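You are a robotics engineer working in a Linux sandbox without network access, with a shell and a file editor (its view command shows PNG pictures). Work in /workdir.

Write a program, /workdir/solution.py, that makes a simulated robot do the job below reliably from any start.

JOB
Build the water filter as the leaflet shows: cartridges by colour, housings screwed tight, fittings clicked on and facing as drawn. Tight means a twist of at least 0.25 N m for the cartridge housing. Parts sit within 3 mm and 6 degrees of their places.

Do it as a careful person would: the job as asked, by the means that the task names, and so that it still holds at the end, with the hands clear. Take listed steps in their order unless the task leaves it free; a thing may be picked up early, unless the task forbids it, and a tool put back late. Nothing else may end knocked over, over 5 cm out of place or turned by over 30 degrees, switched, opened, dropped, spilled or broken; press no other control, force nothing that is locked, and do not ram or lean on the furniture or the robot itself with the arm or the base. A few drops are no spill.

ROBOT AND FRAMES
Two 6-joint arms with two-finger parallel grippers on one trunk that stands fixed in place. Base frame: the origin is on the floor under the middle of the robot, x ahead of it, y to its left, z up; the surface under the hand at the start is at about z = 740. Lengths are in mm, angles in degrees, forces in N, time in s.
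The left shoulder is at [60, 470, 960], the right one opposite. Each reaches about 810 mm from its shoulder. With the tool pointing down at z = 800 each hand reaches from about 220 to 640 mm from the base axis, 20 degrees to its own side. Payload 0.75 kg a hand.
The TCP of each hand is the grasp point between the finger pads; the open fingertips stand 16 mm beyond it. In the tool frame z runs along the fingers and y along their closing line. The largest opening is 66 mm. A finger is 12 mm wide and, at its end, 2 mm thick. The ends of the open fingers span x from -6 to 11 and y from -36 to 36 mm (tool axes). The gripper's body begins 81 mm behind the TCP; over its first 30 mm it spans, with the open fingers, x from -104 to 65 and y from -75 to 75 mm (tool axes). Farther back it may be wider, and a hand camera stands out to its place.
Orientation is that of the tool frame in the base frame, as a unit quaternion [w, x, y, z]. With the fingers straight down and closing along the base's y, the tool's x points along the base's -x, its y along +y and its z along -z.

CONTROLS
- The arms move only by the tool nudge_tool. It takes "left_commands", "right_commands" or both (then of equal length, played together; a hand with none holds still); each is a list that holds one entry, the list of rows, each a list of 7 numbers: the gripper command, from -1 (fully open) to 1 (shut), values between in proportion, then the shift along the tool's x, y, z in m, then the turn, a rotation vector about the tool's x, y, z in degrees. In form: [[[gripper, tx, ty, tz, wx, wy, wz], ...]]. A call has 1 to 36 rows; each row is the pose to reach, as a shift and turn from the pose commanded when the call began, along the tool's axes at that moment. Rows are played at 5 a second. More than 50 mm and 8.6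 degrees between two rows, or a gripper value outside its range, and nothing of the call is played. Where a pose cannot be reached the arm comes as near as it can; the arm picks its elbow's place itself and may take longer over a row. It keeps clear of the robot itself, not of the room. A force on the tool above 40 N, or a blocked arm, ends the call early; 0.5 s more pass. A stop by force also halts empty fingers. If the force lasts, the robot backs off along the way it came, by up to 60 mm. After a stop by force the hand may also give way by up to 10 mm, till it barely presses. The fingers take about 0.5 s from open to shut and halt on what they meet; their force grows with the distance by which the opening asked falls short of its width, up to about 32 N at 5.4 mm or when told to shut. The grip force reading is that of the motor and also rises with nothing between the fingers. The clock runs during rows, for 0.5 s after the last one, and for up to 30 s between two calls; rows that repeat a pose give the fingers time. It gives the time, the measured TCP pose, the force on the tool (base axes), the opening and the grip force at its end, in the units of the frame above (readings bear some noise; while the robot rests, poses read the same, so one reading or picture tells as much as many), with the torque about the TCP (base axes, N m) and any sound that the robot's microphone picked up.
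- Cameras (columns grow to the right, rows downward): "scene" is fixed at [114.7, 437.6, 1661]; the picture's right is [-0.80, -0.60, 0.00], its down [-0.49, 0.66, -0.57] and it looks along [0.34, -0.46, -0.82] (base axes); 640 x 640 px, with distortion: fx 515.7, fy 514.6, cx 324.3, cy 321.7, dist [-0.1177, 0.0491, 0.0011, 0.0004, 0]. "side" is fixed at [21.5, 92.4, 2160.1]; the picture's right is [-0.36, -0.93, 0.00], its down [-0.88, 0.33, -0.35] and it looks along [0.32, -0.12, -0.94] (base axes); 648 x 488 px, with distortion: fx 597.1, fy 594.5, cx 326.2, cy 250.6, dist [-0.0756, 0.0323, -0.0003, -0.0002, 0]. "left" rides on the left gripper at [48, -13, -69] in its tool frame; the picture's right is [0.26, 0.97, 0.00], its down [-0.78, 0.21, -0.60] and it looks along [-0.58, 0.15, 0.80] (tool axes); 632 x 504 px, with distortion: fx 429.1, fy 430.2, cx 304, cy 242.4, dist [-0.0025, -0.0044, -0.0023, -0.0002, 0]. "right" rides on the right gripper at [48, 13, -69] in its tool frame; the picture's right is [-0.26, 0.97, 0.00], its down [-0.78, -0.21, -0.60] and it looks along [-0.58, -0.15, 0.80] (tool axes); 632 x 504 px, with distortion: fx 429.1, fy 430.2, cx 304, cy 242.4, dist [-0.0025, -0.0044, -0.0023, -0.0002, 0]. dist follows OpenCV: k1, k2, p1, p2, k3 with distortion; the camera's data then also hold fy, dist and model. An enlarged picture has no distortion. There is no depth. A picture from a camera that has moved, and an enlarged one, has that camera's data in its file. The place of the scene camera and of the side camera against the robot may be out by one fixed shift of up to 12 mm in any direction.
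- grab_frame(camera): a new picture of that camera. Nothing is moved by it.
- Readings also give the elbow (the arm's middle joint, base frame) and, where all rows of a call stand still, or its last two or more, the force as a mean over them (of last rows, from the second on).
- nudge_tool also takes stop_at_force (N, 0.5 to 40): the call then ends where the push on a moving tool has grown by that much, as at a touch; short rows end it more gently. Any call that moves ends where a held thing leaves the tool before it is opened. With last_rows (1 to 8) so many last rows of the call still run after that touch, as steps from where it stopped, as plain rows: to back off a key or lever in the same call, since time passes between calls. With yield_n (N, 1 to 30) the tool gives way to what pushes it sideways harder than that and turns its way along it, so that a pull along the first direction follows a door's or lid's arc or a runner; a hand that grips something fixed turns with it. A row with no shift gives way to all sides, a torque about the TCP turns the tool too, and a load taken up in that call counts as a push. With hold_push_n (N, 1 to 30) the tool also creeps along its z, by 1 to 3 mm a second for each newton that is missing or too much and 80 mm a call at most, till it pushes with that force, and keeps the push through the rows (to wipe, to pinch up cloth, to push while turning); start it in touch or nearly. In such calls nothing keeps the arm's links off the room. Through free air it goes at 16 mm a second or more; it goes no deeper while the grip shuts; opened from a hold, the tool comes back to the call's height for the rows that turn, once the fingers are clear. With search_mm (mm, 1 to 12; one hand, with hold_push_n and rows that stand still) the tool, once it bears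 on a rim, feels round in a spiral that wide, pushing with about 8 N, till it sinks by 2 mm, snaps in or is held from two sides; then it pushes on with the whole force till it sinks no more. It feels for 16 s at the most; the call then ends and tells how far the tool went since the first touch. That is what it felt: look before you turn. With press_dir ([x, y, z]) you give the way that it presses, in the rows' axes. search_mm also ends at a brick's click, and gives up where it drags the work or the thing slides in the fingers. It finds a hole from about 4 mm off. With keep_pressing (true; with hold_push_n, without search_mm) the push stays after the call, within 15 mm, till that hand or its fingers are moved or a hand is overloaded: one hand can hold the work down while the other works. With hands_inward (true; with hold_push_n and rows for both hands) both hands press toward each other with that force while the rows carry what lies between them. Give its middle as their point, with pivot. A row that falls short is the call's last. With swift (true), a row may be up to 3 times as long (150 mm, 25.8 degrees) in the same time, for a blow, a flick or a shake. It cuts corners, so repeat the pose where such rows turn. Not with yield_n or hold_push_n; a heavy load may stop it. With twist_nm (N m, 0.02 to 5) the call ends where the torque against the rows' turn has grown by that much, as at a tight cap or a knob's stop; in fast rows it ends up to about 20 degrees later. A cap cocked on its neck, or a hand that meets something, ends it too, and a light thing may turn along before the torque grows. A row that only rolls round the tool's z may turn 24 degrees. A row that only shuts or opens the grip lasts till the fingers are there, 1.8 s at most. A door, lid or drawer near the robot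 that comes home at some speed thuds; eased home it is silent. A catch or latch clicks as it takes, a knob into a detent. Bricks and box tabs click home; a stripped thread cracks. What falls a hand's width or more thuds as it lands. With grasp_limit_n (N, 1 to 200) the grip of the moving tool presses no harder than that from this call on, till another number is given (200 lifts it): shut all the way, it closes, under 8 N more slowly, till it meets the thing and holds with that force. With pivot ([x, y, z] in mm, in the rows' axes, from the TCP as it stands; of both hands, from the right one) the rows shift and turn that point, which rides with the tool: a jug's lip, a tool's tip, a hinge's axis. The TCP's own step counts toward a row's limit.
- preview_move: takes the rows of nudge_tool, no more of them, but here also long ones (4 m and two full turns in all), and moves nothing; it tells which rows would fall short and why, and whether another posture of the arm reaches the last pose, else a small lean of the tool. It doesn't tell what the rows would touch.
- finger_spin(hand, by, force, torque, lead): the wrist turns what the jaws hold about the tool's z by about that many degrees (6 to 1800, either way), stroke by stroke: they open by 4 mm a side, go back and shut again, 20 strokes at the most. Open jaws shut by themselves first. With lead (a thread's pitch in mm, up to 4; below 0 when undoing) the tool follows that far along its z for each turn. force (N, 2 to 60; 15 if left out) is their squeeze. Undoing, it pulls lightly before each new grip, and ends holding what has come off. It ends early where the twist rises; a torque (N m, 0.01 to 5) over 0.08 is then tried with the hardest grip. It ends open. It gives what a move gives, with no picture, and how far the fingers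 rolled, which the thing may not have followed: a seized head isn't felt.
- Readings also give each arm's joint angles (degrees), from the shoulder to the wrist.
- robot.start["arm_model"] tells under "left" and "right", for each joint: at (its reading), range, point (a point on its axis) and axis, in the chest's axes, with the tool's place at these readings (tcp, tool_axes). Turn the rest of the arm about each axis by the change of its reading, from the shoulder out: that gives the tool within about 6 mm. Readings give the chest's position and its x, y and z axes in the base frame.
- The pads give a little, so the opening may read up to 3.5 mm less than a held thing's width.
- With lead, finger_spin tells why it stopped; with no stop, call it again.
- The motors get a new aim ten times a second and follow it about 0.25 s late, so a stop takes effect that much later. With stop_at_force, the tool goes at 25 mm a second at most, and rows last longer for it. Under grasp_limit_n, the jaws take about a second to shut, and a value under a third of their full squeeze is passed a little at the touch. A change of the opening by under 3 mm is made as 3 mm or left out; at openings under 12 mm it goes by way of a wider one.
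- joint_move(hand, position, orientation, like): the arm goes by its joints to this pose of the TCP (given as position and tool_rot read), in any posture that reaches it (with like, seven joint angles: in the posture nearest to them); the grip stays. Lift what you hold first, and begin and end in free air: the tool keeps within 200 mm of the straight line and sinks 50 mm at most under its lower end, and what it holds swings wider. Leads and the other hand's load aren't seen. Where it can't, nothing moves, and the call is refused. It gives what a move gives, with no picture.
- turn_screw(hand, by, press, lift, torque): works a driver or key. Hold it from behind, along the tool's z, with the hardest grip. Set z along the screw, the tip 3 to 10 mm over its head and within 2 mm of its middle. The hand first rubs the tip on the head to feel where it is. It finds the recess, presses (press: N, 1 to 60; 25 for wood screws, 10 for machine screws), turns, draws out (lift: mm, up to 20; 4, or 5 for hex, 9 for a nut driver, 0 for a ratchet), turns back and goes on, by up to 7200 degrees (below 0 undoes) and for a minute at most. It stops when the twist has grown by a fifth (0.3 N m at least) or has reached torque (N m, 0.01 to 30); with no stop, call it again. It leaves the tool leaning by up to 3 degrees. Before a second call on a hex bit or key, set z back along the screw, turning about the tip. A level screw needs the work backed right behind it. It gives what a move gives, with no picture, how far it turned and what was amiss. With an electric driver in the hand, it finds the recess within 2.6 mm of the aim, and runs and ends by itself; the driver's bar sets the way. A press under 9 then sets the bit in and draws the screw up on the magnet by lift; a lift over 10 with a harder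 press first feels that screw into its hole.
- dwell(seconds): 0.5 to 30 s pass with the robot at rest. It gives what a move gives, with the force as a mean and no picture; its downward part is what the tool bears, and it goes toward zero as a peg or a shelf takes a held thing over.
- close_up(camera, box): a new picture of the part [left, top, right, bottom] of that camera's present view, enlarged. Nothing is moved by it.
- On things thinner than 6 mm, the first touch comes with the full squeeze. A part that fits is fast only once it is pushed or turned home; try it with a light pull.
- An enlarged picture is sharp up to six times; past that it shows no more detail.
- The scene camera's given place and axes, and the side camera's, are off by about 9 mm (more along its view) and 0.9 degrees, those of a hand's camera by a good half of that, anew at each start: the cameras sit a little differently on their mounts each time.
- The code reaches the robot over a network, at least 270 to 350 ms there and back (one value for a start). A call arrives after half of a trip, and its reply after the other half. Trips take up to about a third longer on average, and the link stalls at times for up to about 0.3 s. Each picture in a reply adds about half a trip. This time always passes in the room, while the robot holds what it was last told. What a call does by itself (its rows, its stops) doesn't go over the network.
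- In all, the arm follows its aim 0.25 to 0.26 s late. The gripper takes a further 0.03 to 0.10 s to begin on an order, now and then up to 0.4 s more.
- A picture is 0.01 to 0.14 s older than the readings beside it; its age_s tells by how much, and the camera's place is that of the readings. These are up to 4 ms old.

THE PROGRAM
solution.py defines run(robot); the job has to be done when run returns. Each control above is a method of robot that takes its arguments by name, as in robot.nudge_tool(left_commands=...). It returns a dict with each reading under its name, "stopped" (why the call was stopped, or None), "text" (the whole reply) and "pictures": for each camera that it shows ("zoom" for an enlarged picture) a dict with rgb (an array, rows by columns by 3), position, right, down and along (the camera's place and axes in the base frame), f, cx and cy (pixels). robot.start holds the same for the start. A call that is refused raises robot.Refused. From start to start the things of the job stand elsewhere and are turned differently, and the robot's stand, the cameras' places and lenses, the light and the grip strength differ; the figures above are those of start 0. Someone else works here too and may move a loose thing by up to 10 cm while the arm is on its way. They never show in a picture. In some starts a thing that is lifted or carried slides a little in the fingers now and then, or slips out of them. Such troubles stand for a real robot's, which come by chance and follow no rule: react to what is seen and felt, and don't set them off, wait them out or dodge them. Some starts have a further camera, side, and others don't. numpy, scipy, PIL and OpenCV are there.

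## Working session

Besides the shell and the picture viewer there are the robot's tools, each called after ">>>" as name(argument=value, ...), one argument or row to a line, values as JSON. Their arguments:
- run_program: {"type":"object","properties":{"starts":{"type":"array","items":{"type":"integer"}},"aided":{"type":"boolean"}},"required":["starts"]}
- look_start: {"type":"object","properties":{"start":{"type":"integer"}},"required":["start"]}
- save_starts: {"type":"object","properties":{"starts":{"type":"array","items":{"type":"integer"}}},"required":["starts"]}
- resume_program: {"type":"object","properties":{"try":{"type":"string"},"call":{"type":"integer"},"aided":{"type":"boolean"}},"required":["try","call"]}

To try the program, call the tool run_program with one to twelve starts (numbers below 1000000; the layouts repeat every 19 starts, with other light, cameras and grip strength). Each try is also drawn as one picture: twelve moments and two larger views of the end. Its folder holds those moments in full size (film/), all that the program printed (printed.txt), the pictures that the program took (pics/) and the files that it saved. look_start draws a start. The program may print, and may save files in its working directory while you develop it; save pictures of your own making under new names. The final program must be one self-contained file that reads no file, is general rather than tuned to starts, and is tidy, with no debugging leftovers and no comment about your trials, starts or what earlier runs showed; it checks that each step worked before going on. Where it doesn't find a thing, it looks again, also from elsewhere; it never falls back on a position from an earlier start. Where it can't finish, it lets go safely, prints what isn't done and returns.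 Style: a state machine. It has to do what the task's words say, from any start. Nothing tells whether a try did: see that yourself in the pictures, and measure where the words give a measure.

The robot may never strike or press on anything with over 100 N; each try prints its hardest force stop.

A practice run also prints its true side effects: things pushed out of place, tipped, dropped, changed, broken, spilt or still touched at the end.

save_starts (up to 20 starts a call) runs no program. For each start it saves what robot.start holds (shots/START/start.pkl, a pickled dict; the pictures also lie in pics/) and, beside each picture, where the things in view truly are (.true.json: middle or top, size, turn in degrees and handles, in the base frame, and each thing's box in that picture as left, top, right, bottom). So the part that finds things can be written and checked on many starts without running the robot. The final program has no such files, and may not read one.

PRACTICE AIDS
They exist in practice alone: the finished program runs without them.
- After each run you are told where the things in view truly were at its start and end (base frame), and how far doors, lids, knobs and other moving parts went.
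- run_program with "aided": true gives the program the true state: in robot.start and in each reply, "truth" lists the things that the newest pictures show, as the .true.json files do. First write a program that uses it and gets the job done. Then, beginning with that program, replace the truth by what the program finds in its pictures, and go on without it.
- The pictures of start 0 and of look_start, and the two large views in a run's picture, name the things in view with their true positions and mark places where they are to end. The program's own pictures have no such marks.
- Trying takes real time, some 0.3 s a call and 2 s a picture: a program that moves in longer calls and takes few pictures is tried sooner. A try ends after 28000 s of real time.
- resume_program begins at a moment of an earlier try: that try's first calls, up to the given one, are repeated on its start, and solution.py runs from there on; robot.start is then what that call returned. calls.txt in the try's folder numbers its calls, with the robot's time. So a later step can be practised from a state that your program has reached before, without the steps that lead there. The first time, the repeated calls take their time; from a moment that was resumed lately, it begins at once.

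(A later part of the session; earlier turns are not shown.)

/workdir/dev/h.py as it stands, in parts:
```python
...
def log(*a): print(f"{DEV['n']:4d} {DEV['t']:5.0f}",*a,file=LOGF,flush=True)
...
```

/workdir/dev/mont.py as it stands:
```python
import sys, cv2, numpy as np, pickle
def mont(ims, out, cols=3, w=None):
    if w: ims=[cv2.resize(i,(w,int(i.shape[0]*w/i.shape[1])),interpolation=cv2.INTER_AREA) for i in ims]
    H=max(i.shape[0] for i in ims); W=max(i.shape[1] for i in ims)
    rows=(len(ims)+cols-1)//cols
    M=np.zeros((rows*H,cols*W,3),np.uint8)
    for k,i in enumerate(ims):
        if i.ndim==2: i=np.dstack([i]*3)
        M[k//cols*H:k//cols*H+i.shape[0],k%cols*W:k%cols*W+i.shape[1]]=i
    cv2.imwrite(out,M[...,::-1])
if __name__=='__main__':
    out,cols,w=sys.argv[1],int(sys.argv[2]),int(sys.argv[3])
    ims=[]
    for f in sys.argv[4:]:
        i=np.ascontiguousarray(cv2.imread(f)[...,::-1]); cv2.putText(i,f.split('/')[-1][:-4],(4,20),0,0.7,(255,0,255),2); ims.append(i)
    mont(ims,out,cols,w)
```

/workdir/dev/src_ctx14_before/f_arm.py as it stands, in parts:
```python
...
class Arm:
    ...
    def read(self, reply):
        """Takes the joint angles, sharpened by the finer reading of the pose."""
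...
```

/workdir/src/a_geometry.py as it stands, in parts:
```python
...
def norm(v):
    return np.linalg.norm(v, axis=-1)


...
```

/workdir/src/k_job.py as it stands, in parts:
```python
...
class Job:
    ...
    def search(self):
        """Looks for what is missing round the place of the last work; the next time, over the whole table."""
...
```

>>> run_program(
  starts=[108,109,110,111,112,113,114],
)

```text
start 108: the program ran to its end; ended at 1820 s after 723 calls; force stops 0; side effects: none; picture: runs/056_start108/film.png
truly, at the start (base frame, mm): water filter base middle [509.0, 66.0, 770.0], turned -81.0 degrees; housing seal middle [503.0, 486.0, 766.0], turned -86.0 degrees; sediment cartridge middle [335.0, 238.0, 782.0], turned 15.0 degrees; cartridge plug middle [307.0, 290.0, 750.0], turned 77.0 degrees; housing seal middle [508.0, 418.0, 766.0], turned -86.0 degrees; carbon cartridge middle [295.0, 139.0, 782.0], turned 33.0 degrees; cartridge plug middle [700.0, 322.0, 750.0], turned 70.0 degrees; housing seal middle [512.0, 350.0, 766.0], turned -86.0 degrees; resin cartridge middle [352.0, 443.0, 782.0], turned 73.0 degrees; cartridge plug middle [376.0, 144.0, 750.0], turned 152.0 degrees; inlet strainer middle [659.0, 113.0, 751.0], turned -63.0 degrees; chrome collar middle [535.0, -277.0, 744.0], turned -91.0 degrees; chrome collar middle [280.0, -102.0, 744.0], turned -129.0 degrees; cartridge housing middle [581.0, -179.0, 768.0], turned 3.0 degrees; cartridge housing middle [581.0, -389.0, 768.0], turned 81.0 degrees; cartridge housing middle [453.0, -228.0, 796.0], turned -95.0 degrees
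truly, at the end (base frame, mm): water filter base middle [509.0, 65.0, 770.0], turned -81.0 degrees; housing seal middle [496.0, 149.0, 772.0], turned -46.0 degrees; sediment cartridge middle [496.0, 148.0, 827.0], turned -32.0 degrees; cartridge plug middle [509.0, 65.0, 870.0], turned -83.0 degrees; housing seal middle [523.0, -18.0, 772.0], turned 111.0 degrees; carbon cartridge middle [509.0, 65.0, 827.0], turned 74.0 degrees; cartridge plug middle [496.0, 148.0, 870.0], turned 109.0 degrees; housing seal middle [509.0, 65.0, 772.0], turned -27.0 degrees; resin cartridge middle [522.0, -18.0, 827.0], turned -87.0 degrees; cartridge plug middle [522.0, -18.0, 870.0], turned 39.0 degrees; inlet strainer middle [659.0, 113.0, 751.0], turned -63.0 degrees; chrome collar middle [535.0, -277.0, 744.0], turned -91.0 degrees; chrome collar middle [280.0, -102.0, 744.0], turned -129.0 degrees; cartridge housing middle [508.0, -196.0, 768.0], turned 97.0 degrees; cartridge housing middle [509.0, 65.0, 831.0], turned -179.0 degrees; cartridge housing middle [522.0, -17.0, 831.0], turned 169.0 degrees
A housing is tight with 0.72 N m.
A housing is tight with 0.56 N m.
Setback: the fingers missed the housing.
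Setback: the fingers missed the housing.
Setback: the fingers missed the housing.
Setback: the fingers missed the housing.
Setback: the fingers missed the housing.
Setback: the fingers missed the housing.
Setback: the fingers missed the housing.
Setback: the fingers missed the housing.
Setback: the fingers missed the housing.
Setback: the fingers missed the housing.
Not done: step 5: housing, step 6: strainer, step 7: elbow, step 7: gauge, step 8: collar, step 8: collar, step 9: faucet, step 9: cap.
seated 11 of 19 calls 723

start 109: the program ran to its end; ended at 2782 s after 1189 calls; force stops 0; side effects: none; picture: runs/056_start109/film.png
truly, at the start (base frame, mm): water filter base middle [490.0, 50.0, 770.0], turned -90.0 degrees; housing seal middle [561.0, 444.0, 766.0], turned -80.0 degrees; sediment cartridge middle [359.0, 231.0, 782.0], turned 21.0 degrees; cartridge plug middle [368.0, 396.0, 750.0], turned 105.0 degrees; housing seal middle [573.0, 377.0, 766.0], turned -80.0 degrees; carbon cartridge middle [321.0, 73.0, 782.0], turned 115.0 degrees; cartridge plug middle [696.0, 451.0, 750.0], turned 18.0 degrees; housing seal middle [585.0, 310.0, 766.0], turned -80.0 degrees; resin cartridge middle [407.0, 292.0, 782.0], turned -163.0 degrees; cartridge plug middle [646.0, 187.0, 750.0], turned 130.0 degrees; inlet strainer middle [307.0, 388.0, 751.0], turned 83.0 degrees; chrome collar middle [314.0, -196.0, 744.0], turned 113.0 degrees; chrome collar middle [595.0, -384.0, 744.0], turned 170.0 degrees; cartridge housing middle [613.0, -151.0, 768.0], turned -23.0 degrees; cartridge housing middle [612.0, -250.0, 768.0], turned -170.0 degrees; cartridge housing middle [420.0, -195.0, 796.0], turned -88.0 degrees
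truly, at the end (base frame, mm): water filter base middle [490.0, 51.0, 770.0], turned -90.0 degrees; housing seal middle [490.0, -33.0, 772.0], turned -59.0 degrees; sediment cartridge middle [490.0, 135.0, 827.0], turned -6.0 degrees; cartridge plug middle [490.0, -33.0, 870.0], turned -145.0 degrees; housing seal middle [490.0, 50.0, 772.0], turned -75.0 degrees; carbon cartridge middle [490.0, 51.0, 827.0], turned -171.0 degrees; cartridge plug middle [490.0, 51.0, 870.0], turned -4.0 degrees; housing seal middle [490.0, 135.0, 772.0], turned 161.0 degrees; resin cartridge middle [490.0, -33.0, 827.0], turned 121.0 degrees; cartridge plug middle [491.0, 134.0, 870.0], turned 179.0 degrees; inlet strainer middle [520.0, 203.0, 783.0], turned 21.0 degrees; chrome collar middle [520.0, -101.0, 774.0], turned 73.0 degrees; chrome collar middle [459.0, -101.0, 774.0], turned 133.0 degrees; cartridge housing middle [490.0, 135.0, 831.0], turned 78.0 degrees; cartridge housing middle [490.0, 51.0, 831.0], turned 173.0 degrees; cartridge housing middle [489.0, -33.0, 831.0], turned -155.0 degrees
Setback: stopped in row 5 (left hand): the held thing left the tool; the commanded pose is now the measured one.
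A housing is tight with 0.53 N m.
A housing is tight with 0.60 N m.
A housing is tight with 0.74 N m.
The elbow has clicked on, 0.1 degrees off its line.
The gauge has clicked on, 0.1 degrees off its line.
Setback: the faucet does not go on.
The faucet has clicked on, 0.9 degrees off its line.
The water filter is built.
seated 19 of 19 calls 1189

start 110: the program ran to its end; ended at 2573 s after 1080 calls; force stops 0; side effects: none; picture: runs/056_start110/film.png
truly, at the start (base frame, mm): water filter base middle [560.0, -156.0, 770.0], turned -92.0 degrees; housing seal middle [553.0, 269.0, 766.0], turned -74.0 degrees; sediment cartridge middle [315.0, 54.0, 782.0], turned -129.0 degrees; cartridge plug middle [421.0, -83.0, 750.0], turned -29.0 degrees; housing seal middle [572.0, 203.0, 766.0], turned -74.0 degrees; carbon cartridge middle [355.0, -70.0, 782.0], turned -73.0 degrees; cartridge plug middle [456.0, 46.0, 750.0], turned 101.0 degrees; housing seal middle [590.0, 138.0, 766.0], turned -74.0 degrees; resin cartridge middle [392.0, 105.0, 782.0], turned 63.0 degrees; cartridge plug middle [704.0, 130.0, 750.0], turned -174.0 degrees; inlet strainer middle [444.0, -31.0, 751.0], turned 11.0 degrees; chrome collar middle [686.0, -251.0, 744.0], turned 81.0 degrees; chrome collar middle [318.0, -356.0, 744.0], turned -52.0 degrees; cartridge housing middle [595.0, -394.0, 796.0], turned -89.0 degrees; cartridge housing middle [672.0, -521.0, 768.0], turned 57.0 degrees; cartridge housing middle [511.0, -394.0, 796.0], turned -95.0 degrees
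truly, at the end (base frame, mm): water filter base middle [554.0, -156.0, 770.0], turned -91.0 degrees; housing seal middle [554.0, -157.0, 772.0], turned -173.0 degrees; sediment cartridge middle [555.0, -72.0, 827.0], turned 148.0 degrees; cartridge plug middle [554.0, -72.0, 870.0], turned 11.0 degrees; housing seal middle [555.0, -72.0, 772.0], turned -53.0 degrees; carbon cartridge middle [553.0, -156.0, 827.0], turned -82.0 degrees; cartridge plug middle [553.0, -156.0, 870.0], turned 123.0 degrees; housing seal middle [552.0, -241.0, 772.0], turned -76.0 degrees; resin cartridge middle [552.0, -240.0, 827.0], turned 82.0 degrees; cartridge plug middle [552.0, -240.0, 870.0], turned 94.0 degrees; inlet strainer middle [585.0, -4.0, 783.0], turned 49.0 degrees; chrome collar middle [521.0, -308.0, 774.0], turned 130.0 degrees; chrome collar middle [582.0, -309.0, 774.0], turned 138.0 degrees; cartridge housing middle [554.0, -156.0, 831.0], turned -97.0 degrees; cartridge housing middle [552.0, -240.0, 831.0], turned -66.0 degrees; cartridge housing middle [555.0, -72.0, 831.0], turned -55.0 degrees
A housing is tight with 0.77 N m.
A housing is tight with 0.54 N m.
A housing is tight with 0.42 N m.
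The elbow has clicked on, 1.6 degrees off its line.
The gauge has clicked on, 0.4 degrees off its line.
The faucet has clicked on, 0.7 degrees off its line.
The water filter is built.
seated 19 of 19 calls 1080

start 111: the program ran to its end; ended at 2412 s after 1020 calls; force stops 0; side effects: none; picture: runs/056_start111/film.png
truly, at the start (base frame, mm): water filter base middle [490.0, -100.0, 770.0], turned -90.0 degrees; housing seal middle [536.0, 280.0, 766.0], turned -91.0 degrees; sediment cartridge middle [366.0, 156.0, 782.0], turned 92.0 degrees; cartridge plug middle [307.0, 238.0, 750.0], turned -126.0 degrees; housing seal middle [535.0, 212.0, 766.0], turned -91.0 degrees; carbon cartridge middle [376.0, -47.0, 782.0], turned -149.0 degrees; cartridge plug middle [409.0, 410.0, 750.0], turned 52.0 degrees; housing seal middle [533.0, 144.0, 766.0], turned -91.0 degrees; resin cartridge middle [396.0, 61.0, 782.0], turned -102.0 degrees; cartridge plug middle [613.0, 15.0, 750.0], turned -75.0 degrees; inlet strainer middle [439.0, 356.0, 751.0], turned 100.0 degrees; chrome collar middle [628.0, -187.0, 744.0], turned 171.0 degrees; chrome collar middle [352.0, -189.0, 744.0], turned -145.0 degrees; cartridge housing middle [566.0, -333.0, 768.0], turned -118.0 degrees; cartridge housing middle [588.0, -565.0, 768.0], turned -53.0 degrees; cartridge housing middle [362.0, -273.0, 796.0], turned -107.0 degrees
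truly, at the end (base frame, mm): water filter base middle [484.0, -102.0, 770.0], turned -90.0 degrees; housing seal middle [484.0, -187.0, 772.0], turned 11.0 degrees; sediment cartridge middle [484.0, -19.0, 827.0], turned -39.0 degrees; cartridge plug middle [484.0, -102.0, 870.0], turned -66.0 degrees; housing seal middle [483.0, -103.0, 772.0], turned -54.0 degrees; carbon cartridge middle [484.0, -103.0, 827.0], turned -121.0 degrees; cartridge plug middle [484.0, -19.0, 870.0], turned -66.0 degrees; housing seal middle [484.0, -19.0, 772.0], turned -66.0 degrees; resin cartridge middle [483.0, -186.0, 827.0], turned -81.0 degrees; cartridge plug middle [483.0, -186.0, 870.0], turned 165.0 degrees; inlet strainer middle [514.0, 50.0, 783.0], turned 111.0 degrees; chrome collar middle [453.0, -254.0, 774.0], turned -158.0 degrees; chrome collar middle [513.0, -255.0, 774.0], turned -165.0 degrees; cartridge housing middle [484.0, -102.0, 831.0], turned 171.0 degrees; cartridge housing middle [483.0, -186.0, 831.0], turned -66.0 degrees; cartridge housing middle [484.0, -18.0, 831.0], turned -156.0 degrees
A housing is tight with 0.89 N m.
A housing is tight with 0.71 N m.
A housing is tight with 0.47 N m.
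The elbow has clicked on, 1.0 degrees off its line.
The gauge has clicked on, 0.2 degrees off its line.
The faucet has clicked on, 0.0 degrees off its line.
Setback: the cap is not where it was.
The water filter is built.
seated 19 of 19 calls 1020

start 112: the program ran to its end; ended at 2690 s after 1150 calls; force stops 0; side effects: none; picture: runs/056_start112/film.png
truly, at the start (base frame, mm): water filter base middle [540.0, -50.0, 770.0], turned -90.0 degrees; housing seal middle [565.0, 378.0, 766.0], turned -70.0 degrees; sediment cartridge middle [421.0, 204.0, 782.0], turned 172.0 degrees; cartridge plug middle [675.0, 82.0, 750.0], turned -1.0 degrees; housing seal middle [588.0, 314.0, 766.0], turned -70.0 degrees; carbon cartridge middle [440.0, 145.0, 782.0], turned -177.0 degrees; cartridge plug middle [297.0, 148.0, 750.0], turned -57.0 degrees; housing seal middle [610.0, 250.0, 766.0], turned -70.0 degrees; resin cartridge middle [368.0, 334.0, 782.0], turned -133.0 degrees; cartridge plug middle [629.0, 77.0, 750.0], turned -73.0 degrees; inlet strainer middle [451.0, -132.0, 751.0], turned 61.0 degrees; chrome collar middle [442.0, -489.0, 744.0], turned 5.0 degrees; chrome collar middle [435.0, 47.0, 744.0], turned -104.0 degrees; cartridge housing middle [664.0, -285.0, 768.0], turned -108.0 degrees; cartridge housing middle [651.0, -439.0, 768.0], turned 129.0 degrees; cartridge housing middle [531.0, -315.0, 796.0], turned -88.0 degrees
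truly, at the end (base frame, mm): water filter base middle [537.0, -50.0, 770.0], turned -89.0 degrees; housing seal middle [537.0, 34.0, 772.0], turned -8.0 degrees; sediment cartridge middle [536.0, 34.0, 827.0], turned 105.0 degrees; cartridge plug middle [538.0, -133.0, 870.0], turned 20.0 degrees; housing seal middle [537.0, -49.0, 772.0], turned -76.0 degrees; carbon cartridge middle [537.0, -50.0, 827.0], turned 69.0 degrees; cartridge plug middle [536.0, 34.0, 870.0], turned -5.0 degrees; housing seal middle [538.0, -134.0, 772.0], turned -109.0 degrees; resin cartridge middle [538.0, -134.0, 827.0], turned 18.0 degrees; cartridge plug middle [537.0, -50.0, 870.0], turned -93.0 degrees; inlet strainer middle [565.0, 103.0, 783.0], turned 21.0 degrees; chrome collar middle [569.0, -202.0, 774.0], turned 17.0 degrees; chrome collar middle [509.0, -202.0, 774.0], turned -82.0 degrees; cartridge housing middle [538.0, -134.0, 831.0], turned -99.0 degrees; cartridge housing middle [537.0, -50.0, 831.0], turned -178.0 degrees; cartridge housing middle [536.0, 34.0, 831.0], turned -141.0 degrees
A housing is tight with 0.77 N m.
A housing is tight with 0.68 N m.
A housing is tight with 0.69 N m.
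The elbow has clicked on, 1.0 degrees off its line.
The gauge has clicked on, 0.7 degrees off its line.
Setback: stopped in row 11 (right hand): the held thing left the tool; the commanded pose is now the measured one.
The faucet has clicked on, 0.7 degrees off its line.
The water filter is built.
seated 19 of 19 calls 1150

start 113: the program ran to its end; ended at 2423 s after 1016 calls; force stops 0; side effects: none; picture: runs/056_start113/film.png
truly, at the start (base frame, mm): water filter base middle [481.0, 4.0, 770.0], turned -84.0 degrees; housing seal middle [529.0, 389.0, 766.0], turned -90.0 degrees; sediment cartridge middle [293.0, 110.0, 782.0], turned 53.0 degrees; cartridge plug middle [373.0, 48.0, 750.0], turned -120.0 degrees; housing seal middle [529.0, 321.0, 766.0], turned -90.0 degrees; carbon cartridge middle [361.0, 224.0, 782.0], turned -124.0 degrees; cartridge plug middle [299.0, 207.0, 750.0], turned -179.0 degrees; housing seal middle [529.0, 253.0, 766.0], turned -90.0 degrees; resin cartridge middle [379.0, 294.0, 782.0], turned 167.0 degrees; cartridge plug middle [612.0, 282.0, 750.0], turned -63.0 degrees; inlet strainer middle [599.0, 357.0, 748.0], turned -54.0 degrees; chrome collar middle [356.0, -451.0, 744.0], turned 141.0 degrees; chrome collar middle [428.0, -232.0, 744.0], turned 70.0 degrees; cartridge housing middle [624.0, -247.0, 768.0], turned 97.0 degrees; cartridge housing middle [621.0, -435.0, 768.0], turned -159.0 degrees; cartridge housing middle [538.0, -260.0, 796.0], turned -113.0 degrees
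truly, at the end (base frame, mm): water filter base middle [481.0, 6.0, 770.0], turned -85.0 degrees; housing seal middle [473.0, 90.0, 772.0], turned -25.0 degrees; sediment cartridge middle [474.0, 89.0, 827.0], turned -161.0 degrees; housing seal middle [481.0, 6.0, 772.0], turned -86.0 degrees; carbon cartridge middle [481.0, 6.0, 827.0], turned 78.0 degrees; cartridge plug middle [481.0, 5.0, 870.0], turned 26.0 degrees; housing seal middle [488.0, -78.0, 772.0], turned -60.0 degrees; resin cartridge middle [488.0, -78.0, 827.0], turned -58.0 degrees; cartridge plug middle [474.0, 89.0, 870.0], turned -88.0 degrees; inlet strainer middle [497.0, 160.0, 783.0], turned -38.0 degrees; chrome collar middle [464.0, -148.0, 774.0], turned 118.0 degrees; chrome collar middle [525.0, -142.0, 774.0], turned -33.0 degrees; cartridge housing middle [473.0, 90.0, 831.0], turned -150.0 degrees; cartridge housing middle [488.0, -78.0, 831.0], turned -134.0 degrees; cartridge housing middle [481.0, 6.0, 831.0], turned -174.0 degrees; inlet elbow middle [496.0, 168.0, 792.0], turned -85.0 degrees
A housing is tight with 0.61 N m.
A housing is tight with 0.96 N m.
A housing is tight with 0.39 N m.
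The elbow has clicked on, 0.4 degrees off its line.
The gauge has clicked on, 0.5 degrees off its line.
Setback: the faucet has not clicked on.
The faucet has clicked on, 1.1 degrees off its line.
The water filter is built.
seated 19 of 19 calls 1016

start 114: the program ran to its end; ended at 2779 s after 1157 calls; force stops 0; side effects: none; picture: runs/056_start114/film.png
truly, at the start (base frame, mm): water filter base middle [476.0, -105.0, 770.0], turned -91.0 degrees; housing seal middle [561.0, 290.0, 766.0], turned -90.0 degrees; sediment cartridge middle [367.0, -6.0, 782.0], turned -4.0 degrees; cartridge plug middle [366.0, 389.0, 750.0], turned 34.0 degrees; housing seal middle [561.0, 222.0, 766.0], turned -90.0 degrees; carbon cartridge middle [280.0, -57.0, 782.0], turned 133.0 degrees; cartridge plug middle [602.0, -50.0, 750.0], turned 104.0 degrees; housing seal middle [560.0, 154.0, 766.0], turned -90.0 degrees; resin cartridge middle [385.0, 201.0, 782.0], turned 116.0 degrees; cartridge plug middle [602.0, 26.0, 750.0], turned 173.0 degrees; inlet strainer middle [632.0, 155.0, 748.0], turned 127.0 degrees; chrome collar middle [351.0, -156.0, 744.0], turned 79.0 degrees; chrome collar middle [752.0, -374.0, 744.0], turned -45.0 degrees; cartridge housing middle [559.0, -374.0, 796.0], turned -98.0 degrees; cartridge housing middle [573.0, -541.0, 768.0], turned -63.0 degrees; cartridge housing middle [444.0, -333.0, 768.0], turned 60.0 degrees
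truly, at the end (base frame, mm): water filter base middle [464.0, -106.0, 770.0], turned -88.0 degrees; housing seal middle [463.0, -22.0, 772.0], turned 120.0 degrees; sediment cartridge middle [463.0, -22.0, 827.0], turned -103.0 degrees; cartridge plug middle [462.0, -22.0, 870.0], turned -95.0 degrees; housing seal middle [465.0, -106.0, 772.0], turned -79.0 degrees; carbon cartridge middle [465.0, -106.0, 827.0], turned 6.0 degrees; cartridge plug middle [467.0, -191.0, 870.0], turned -2.0 degrees; housing seal middle [467.0, -190.0, 772.0], turned 26.0 degrees; resin cartridge middle [467.0, -191.0, 827.0], turned -123.0 degrees; cartridge plug middle [465.0, -106.0, 870.0], turned -172.0 degrees; inlet strainer middle [490.0, 46.0, 783.0], turned 89.0 degrees; chrome collar middle [499.0, -257.0, 774.0], turned -151.0 degrees; chrome collar middle [439.0, -259.0, 774.0], turned 27.0 degrees; cartridge housing middle [462.0, -22.0, 831.0], turned 35.0 degrees; cartridge housing middle [467.0, -190.0, 831.0], turned 172.0 degrees; cartridge housing middle [464.0, -106.0, 831.0], turned -177.0 degrees
A housing is tight with 0.94 N m.
A housing is tight with 0.49 N m.
A housing is tight with 0.80 N m.
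The elbow has clicked on, 0.5 degrees off its line.
The gauge has clicked on, 1.2 degrees off its line.
The faucet has clicked on, 0.2 degrees off its line.
The water filter is built.
seated 19 of 19 calls 1157
```

```bash
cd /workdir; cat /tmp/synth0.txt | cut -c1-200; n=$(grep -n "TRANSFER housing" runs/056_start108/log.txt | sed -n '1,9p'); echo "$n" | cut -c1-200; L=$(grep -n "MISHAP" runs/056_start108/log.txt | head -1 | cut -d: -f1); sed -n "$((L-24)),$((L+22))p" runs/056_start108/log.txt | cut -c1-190
```

```text
0 16 ok 25 seal>6 resi>3 plug>7 stroke10 elbo>8 gaug>9 coll5 fauc>9 (95s)
1 8 ok 22 stroke10 elbo>6 gaug>7 cap>5 (54s)
2 15 ok 27 seal7 seal>9 seal>9 cap>6 plug>3 plug>3 stroke10 elbo>13 elbo5 gaug>10 fauc>9 (302s)
3 15 ok 27 seal6 seal>7 seal>7 elbo>19 plug>6 stroke10 hous6 stra>9 elbo>11 elbo5 gaug>7 fauc>9 (213s)
4 13 DEAD there is no way to move the collar stroke10 stroke10 hous>9 gaug>7[] (56s)
5 12 ok 27 seal>7 seal>7 plug>3 stroke10 hous>7 elbo>15 elbo>8 gaug>10 gaug>6 (155s)
6 8 DEAD there is no way to move the gauge stroke10 elbo>6[] (25s)
7 17 ok 27 seal>7 cap>7 resi>3 plug>3 stroke10 stroke10 elbo>11 elbo>6 gaug>9 fauc>10 (80s)
8 13 ok 23 stroke10 stroke10 hous>6 elbo>12 elbo>6 gaug>8 (60s)
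9 8 ok 22 stroke10 elbo>11 elbo>6 gaug>7 (62s)
10 14 ok 25 cap>8 hous>7 stroke10 hous>9 elbo>8 gaug>9 gaug>5 (109s)
11 2 ok 24 seal5 stroke10 stroke10 hous>6 stroke10 elbo>9 gaug>9 gaug>5 fauc>10 (90s)
12 11 ok 22 stroke10 hous5 hous>7 elbo>10 gaug>7 (75s)
13 17 ok 27 seal>6 plug>10 elbo>19 resi>4 plug>3 stroke10 stroke10 elbo>6 gaug>7 fauc>10 (99s)
14 2 ok 23 seal5 cap>10 stroke10 stroke10 hous>8 stroke10 elbo>8 gaug>5 (121s)
15 17 DEAD there is no way to move the faucet seal>6 resi>3 plug>5 stroke10 stroke10 hous>6 elbo>6 gaug>7[] (132s)
16 10 ok 25 seal>7 resi>3 plug>3 stroke10 elbo>11 elbo>6 gaug>5 fauc5 (110s)
17 14 ok 23 elbo>14 stroke10 hous>7 elbo>6 gaug>9 (86s)
18 16 ok 25 seal>6 plug>5 stroke10 elbo>16 elbo>6 gaug>9 gaug>5 (106s)
19 11 ok 22 stroke10 hous6 hous>6 elbo>8 gaug>6 (85s)
20 16 ok 25 seal>6 resi>3 plug>3 stroke10 hous5 hous5 elbo>6 gaug>7 fauc>10 (99s)
203: 297   659 TRANSFER housing right from [ 444. -229.  797.] tilt 0 at 95 lean 30 w 55.0 -> SEAT [514. -18. 779.] tilt 0 lean 30 cost 0.7
270: 428   966 TRANSFER housing right from [ 572. -390.  769.] tilt 91 at 55 lean 26 w 50.5 -> SEAT [500.  65. 778.] tilt 0 lean 65 cost 3.3
323: 546  1243 TRANSFER housing right from [ 572. -179.  767.] tilt 90 at 58 lean 10 w 50.5 -> table [ 428. -185.  768.] tilt 90 lean 10 cost 6.3
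327: 550  1266 TRANSFER housing right from [ 590. -186.  768.] tilt 90 at 58 lean 15 w 50.5 -> table [ 428. -185.  768.] tilt 90 lean 15 cost 6.3
337: 568  1316 TRANSFER housing right from [ 589. -186.  766.] tilt 91 at 58 lean 14 w 50.5 -> table [ 428. -185.  768.] tilt 90 lean 15 cost 6.3
347: 585  1370 TRANSFER housing right from [ 589. -186.  766.] tilt 92 at 58 lean 13 w 50.5 -> table [ 428. -185.  768.] tilt 90 lean 15 cost 6.3
357: 602  1426 TRANSFER housing right from [ 589. -186.  766.] tilt 92 at 58 lean 13 w 50.5 -> table [ 428. -185.  768.] tilt 90 lean 15 cost 6.3
367: 619  1480 TRANSFER housing right from [ 587. -187.  766.] tilt 92 at 58 lean 13 w 50.5 -> table [ 428. -185.  768.] tilt 90 lean 15 cost 6.3
377: 636  1534 TRANSFER housing right from [ 589. -186.  765.] tilt 91 at 58 lean 14 w 50.5 -> table [ 428. -185.  768.] tilt 90 lean 15 cost 6.3
 497  1144   jaws 66.0 -> 66.0 [ 0.1 -0.   0.1]
 499  1151   jaws 0 -> 54.5 [ 0.1 -0.2  0.1]
 508  1167   turn (9, 0.0) [10  9  2  5  2  7 13 12  8] F [-9.2  5.2  2.3] lean 25.0 [497.8  64.7 882.8] [ 2.6  2.8 -0.6]
 510  1170   jaws 66.0 -> 66.0 [ 0.1  0.1 -0.2]
 512  1177   jaws 0 -> 54.5 [0.3 0.1 0.1]
 521  1192   turn (9, 0.0) [11  5  3  6  4  7  8 10 12] F [-6.9  2.9  1.7] lean 25.0 [497.8  64.8 882.8] [ 2.4  2.2 -0.7]
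 523  1195   jaws 66.0 -> 66.0 [0.1 0.1 0.1]
 525  1202   jaws 0 -> 54.5 [ 0.2 -0.3  0.1]
 534  1218   turn (9, 0.0) [11 10  5  9  8  2  8  9 10] F [-9.7  6.5  3.3] lean 25.0 [497.8  64.9 882.8] [ 2.4  2.3 -0.9]
 536  1220   jaws 66.0 -> 66.0 [ 0.1 -0.   0. ]
 538  1228   jaws 0 -> 54.5 [ 0.  -0.4  0.1]
 539  1229   turn (0, 0.56) [64] F [ 12.6 -15.3   0.1] lean 25.0 [497.8  65.  882.8] [ 0.4  0.3 -0.2]
 541  1232   jaws 66.0 -> 66.0 [-0.4 -0.2 -0.1]
 546  1243   locate q0.70 s0.50 [-1.1  0.3  0.8  0.3  0.1 -0.1] 
 546  1243   cpu choose 9
 546  1243 TRANSFER housing right from [ 572. -179.  767.] tilt 90 at 58 lean 10 w 50.5 -> table [ 428. -185.  768.] tilt 90 lean 10 cost 6.3
 548  1259   jaws 62.0 -> 62.2 [0. 0. 0.]
 550  1266   observe housing q0.65 s0.48 n11 [18.3 -6.8  0.6  0.  -0.5  3.8]
 550  1266   cpu choose 10
 550  1266 TRANSFER housing right from [ 590. -186.  768.] tilt 90 at 58 lean 15 w 50.5 -> table [ 428. -185.  768.] tilt 90 lean 15 cost 6.3
 551  1278   jaws 62.0 -> 62.2 [ 1.1  0.5 -0. ]
 553  1280   observe housing q0.51 s0.64 n11 [-1.2 -0.  -1.5 -0.1  1.   0.2]
 558  1291   jaws 0 -> 0.0 [2.7 0.9 1.6]
 559  1293   jaws 62.0 -> 61.9 [ 0.2 -0.3 -0.1]
 560  1296 MISHAP pick the fingers missed the housing
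 560  1296 RECOVER
 562  1299   jaws 66.0 -> 66.0 [-0.3  0.8  0.3]
 568  1316   locate q0.87 s0.84 [-0.3 -0.8  0.3 -0.2  0.1 -0.1] 
 568  1316   cpu choose 9
 568  1316 TRANSFER housing right from [ 589. -186.  766.] tilt 91 at 58 lean 14 w 50.5 -> table [ 428. -185.  768.] tilt 90 lean 15 cost 6.3
 569  1327   jaws 62.0 -> 61.9 [ 0.6 -1.   2.4]
 572  1338   observe housing q0.57 s0.61 n11 [ 0.1 -0.3 -0.7 -0.1  0.9 -0.2]
 575  1346   jaws 0 -> 0.0 [2.1 0.5 0.1]
 576  1348   jaws 62.0 -> 61.9 [ 0.2 -0.2 -0.1]
 577  1350 MISHAP pick the fingers missed the housing
 577  1350 RECOVER
 579  1353   jaws 66.0 -> 66.0 [-0.9 -1.  -1.7]
 585  1370   locate q0.84 s0.82 [-0.6 -1.2  0.5 -0.4 -0.1  0. ] 
 585  1370   cpu choose 10
 585  1370 TRANSFER housing right from [ 589. -186.  766.] tilt 92 at 58 lean 13 w 50.5 -> table [ 428. -185.  768.] tilt 90 lean 15 cost 6.3
 586  1382   jaws 62.0 -> 61.9 [-0.4 -2.4  0.4]
 589  1393   observe housing q0.56 s0.58 n11 [-0.3  0.2 -0.1  0.  -0.1  0.6]
 592  1401   jaws 0 -> 0.0 [ 1.4  0.4 -0.2]
 593  1403   jaws 62.0 -> 61.9 [0.7 0.4 0.4]
 594  1406 MISHAP pick the fingers missed the housing
 594  1406 RECOVER
 596  1409   jaws 66.0 -> 65.8 [-0.5  0.7  0.4]
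```

```bash
cd /workdir; ls runs/056_start108/*obs_housing* | tail -12; d=runs/056_start108; python3 dev/mont.py v/a.png 3 560 $d/p0550obs_housing.jpg $d/p0553obs_housing.jpg $d/p0572obs_housing.jpg; ls $d/pics | grep png | awk -F_ '$1>575 && $1<625' | tr '\n' ' '
```

```text
runs/056_start108/p0432obs_housing.jpg
runs/056_start108/p0550obs_housing.jpg
runs/056_start108/p0553obs_housing.jpg
runs/056_start108/p0572obs_housing.jpg
runs/056_start108/p0589obs_housing.jpg
runs/056_start108/p0606obs_housing.jpg
runs/056_start108/p0623obs_housing.jpg
runs/056_start108/p0640obs_housing.jpg
runs/056_start108/p0657obs_housing.jpg
runs/056_start108/p0674obs_housing.jpg
runs/056_start108/p0691obs_housing.jpg
runs/056_start108/p0709obs_housing.jpg
599_left.png 601_left.png 605_right.png 608_right.png 621_right.png 624_right.png 
```

View /workdir/v/a.png

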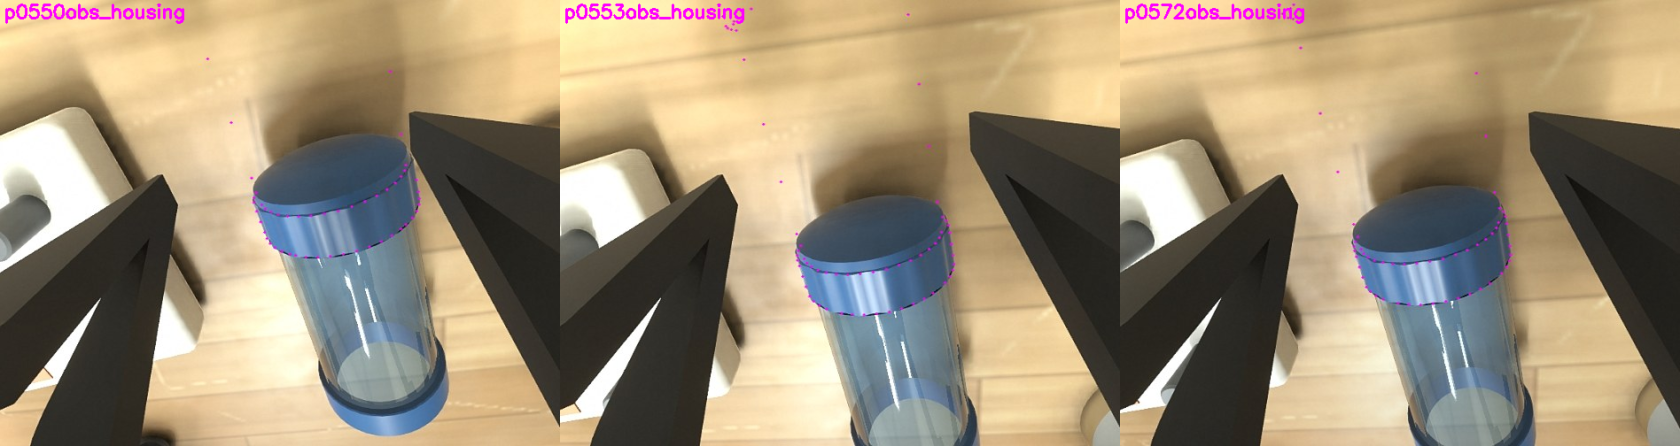

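```bash
cd /workdir; python3 - <<'EOF'
import glob,re,numpy as np,collections
rows=[]
for f in sorted(glob.glob('runs/05[0-6]*/log.txt')):
    L=open(f).read().split('\n')
    for i,l in enumerate(L):
        m=re.search(r'observe (\w+) q([\d.]+) s([\d.]+) n(\d+) \[(.*)\]',l)
        if m:
            d=np.array(m[5].split(),float); nxt=[x for x in L[i+1:i+4] if 'cpu' not in x][0]
            prev=[x for x in L[max(i-3,0):i] if 'cpu' not in x]
            rows.append((f[5:16],l.split()[0],m[1],float(m[2]),float(m[3]),np.linalg.norm(d[:3]),np.linalg.norm(d[3:5] if m[1] not in('gauge','elbow','faucet') else d[3:]),'pick' if any('TRANSFER' in x for x in prev) else 'down',' '.join(nxt.split()[2:7])))
print(len(rows)); 
for k in sorted({r[2] for r in rows}):
    q=np.array([r[3] for r in rows if r[2]==k and r[3]>.42]); print(k,len(q),np.percentile(q,[1,5,25,50]).round(2))
for r in rows:
    if .42<r[3]<.7 and (r[5]>5 or r[6]>9) or .42<r[3]<.58 and '108' not in r[0]: print(*r[:5],f'{r[5]:.0f} {r[6]:.0f}',*r[7:])
print()
for f in sorted(glob.glob('runs/04[6-9]*/log.txt')+glob.glob('runs/05[0-6]*/log.txt')):
    M=[' '.join(l.split()[3:10]) for l in open(f) if 'MISHAP' in l and 'let fall' not in l]
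    c=[(k,n) for k,n in collections.Counter(M).items() if n>2]
    if c: print(f[5:17],c)
EOF
```

```text
1311
cap 60 [0.5  0.54 0.64 0.69]
carbon 46 [0.59 0.62 0.71 0.78]
collar 76 [0.63 0.66 0.73 0.76]
elbow 176 [0.53 0.58 0.7  0.76]
faucet 133 [0.47 0.54 0.62 0.7 ]
gauge 129 [0.56 0.6  0.7  0.75]
housing 171 [0.52 0.56 0.69 0.74]
plug 177 [0.58 0.68 0.77 0.83]
resin 67 [0.58 0.6  0.66 0.72]
seal 170 [0.78 0.8  0.84 0.86]
sediment 45 [0.63 0.65 0.74 0.78]
strainer 50 [0.73 0.76 0.8  0.86]
050_start58 782 gauge 0.54 0.52 7 1 down TRANSFER gauge left from [292.
050_start59 731 elbow 0.57 0.95 3 2 down TRANSFER elbow left from [330.
050_start60 753 gauge 0.57 1.0 1 1 pick jaws 0 -> 14.8 [1.4
050_start60 865 faucet 0.67 0.67 5 10 pick TRANSFER faucet right from [
050_start62 722 faucet 0.54 0.31 3 5 down TRANSFER gauge right from [
050_start62 889 cap 0.54 1.0 0 0 pick jaws 0 -> 27.9 [-0.4
050_start62 922 faucet 0.68 0.4 15 11 pick TRANSFER faucet right from [
050_start62 925 faucet 0.67 0.4 9 12 pick TRANSFER faucet right from [
050_start68 911 faucet 0.57 0.51 6 18 pick TRANSFER faucet right from [
050_start68 1022 cap 0.54 1.0 1 0 pick jaws 0 -> 28.1 [-0.6
051_start63 896 plug 0.52 1.0 3 1 pick jaws 0 -> 23.5 [
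051_start63 932 plug 0.43 0.71 8 179 pick MISHAP pick the plug is
051_start69 110 elbow 0.54 0.63 3 1 down TRANSFER elbow right from [
051_start69 154 elbow 0.52 0.66 6 0 down TRANSFER elbow right from [
052_start73 178 resin 0.64 1.0 23 0 pick TRANSFER resin right from [395.
052_start75 637 housing 0.43 0.7 16 11 pick MISHAP pick the housing is
052_start75 824 housing 0.66 1.0 8 0 down TRANSFER housing right from [
052_start78 910 elbow 0.53 1.0 2 4 down TRANSFER elbow left from [377.
053_start81 785 faucet 0.55 0.76 0 0 pick jaws 0 -> 31.0 [-0.5
053_start81 1044 faucet 0.55 0.48 1 0 pick jaws 0 -> 9.9 [
053_start82 217 resin 0.55 1.0 1 0 down TRANSFER resin right from [385.
053_start85 972 faucet 0.53 0.54 4 5 pick MISHAP pick the faucet is
053_start85 1088 cap 0.54 1.0 1 0 pick jaws 0 -> 28.0 [-0.4
053_start86 1093 cap 0.48 1.0 2 0 pick jaws 0 -> 28.1 [
053_start87 862 elbow 0.53 0.75 3 4 down TRANSFER elbow left from [391.
053_start87 1076 faucet 0.43 0.6 2 1 down TRANSFER faucet right from [
053_start87 1080 faucet 0.5 0.44 2 1 pick jaws 0 -> 9.9 [
053_start88 755 elbow 0.57 0.97 2 4 down TRANSFER elbow left from [413.
054_start89 922 faucet 0.57 0.47 4 0 pick jaws 0 -> 9.9 [
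054_start91 712 elbow 0.56 1.0 4 0 down TRANSFER elbow left from [379.
054_start91 919 faucet 0.56 0.46 2 1 pick jaws 0 -> 9.8 [1.4
054_start94 937 cap 0.52 1.0 1 0 pick jaws 0 -> 28.3 [1.4
054_start95 892 faucet 0.5 0.41 0 1 pick jaws 0 -> 9.9 [
054_start95 917 faucet 0.53 0.41 0 0 pick jaws 0 -> 9.9 [0.2
054_start96 801 gauge 0.67 0.58 4 19 down TRANSFER gauge left from [395.
054_start97 598 housing 0.64 0.35 4 9 down TRANSFER housing left from [363.
054_start98 874 faucet 0.54 0.68 1 0 pick jaws 0 -> 31.3 [-0.1
054_start99 695 elbow 0.57 1.0 3 4 down TRANSFER elbow left from [381.
054_start99 986 cap 0.53 1.0 2 0 pick jaws 0 -> 28.3 [
056_start10 550 housing 0.65 0.48 20 0 pick TRANSFER housing right from [
056_start10 553 housing 0.51 0.64 2 1 pick jaws 0 -> 0.0 [2.7
056_start10 572 housing 0.57 0.61 1 1 pick jaws 0 -> 0.0 [2.1
056_start10 589 housing 0.56 0.58 0 0 pick jaws 0 -> 0.0 [
056_start10 606 housing 0.52 0.62 1 0 pick jaws 0 -> 0.0 [
056_start10 623 housing 0.55 0.6 1 1 pick jaws 0 -> 0.0 [2.1
056_start10 640 housing 0.54 0.59 0 0 pick jaws 0 -> 0.0 [2.1
056_start10 657 housing 0.54 0.62 0 0 pick jaws 0 -> 0.0 [
056_start10 674 housing 0.55 0.58 0 0 pick jaws 0 -> 0.0 [
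056_start10 691 housing 0.55 0.62 1 0 pick jaws 0 -> 0.0 [
056_start10 709 housing 0.55 0.62 1 1 pick jaws 0 -> 0.0 [
056_start10 956 faucet 0.45 0.46 6 1 pick jaws 0 -> 9.9 [
056_start11 757 gauge 0.55 1.0 2 0 pick jaws 0 -> 14.8 [
056_start11 1004 faucet 0.53 0.46 1 1 pick jaws 0 -> 9.8 [1.1
056_start11 635 housing 0.68 0.73 2 9 pick TRANSFER housing right from [
056_start11 1025 faucet 0.57 0.39 0 1 pick jaws 0 -> 9.8 [

046_start42/ [('search the seal is not found', 6)]
049_start49/ [('set_down the hand is held up', 9)]
049_start50/ [('choose there is no way to move', 6)]
050_start61/ [('search the gauge is not found', 4)]
051_start63/ [('choose there is no way to move', 4)]
051_start64/ [('choose there is no way to move', 10)]
051_start65/ [('choose there is no way to move', 9)]
051_start67/ [('Traceback (most recent call last):', 6)]
051_start69/ [('choose there is no way to move', 4), ('search the gauge is not found', 5)]
051_start71/ [('Traceback (most recent call last):', 9)]
051_start72/ [('search the cap is not found', 10)]
052_start73/ [('search the resin is not found', 4)]
052_start74/ [('choose there is no way to move', 3)]
052_start75/ [('search the housing is not found', 5)]
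052_start77/ [('search the gauge is not found', 3)]
052_start78/ [('search the housing is not found', 4), ('choose there is no way to move', 5)]
052_start80/ [('search the housing is not found', 4)]
056_start108 [('pick the fingers missed the housing', 10)]
```

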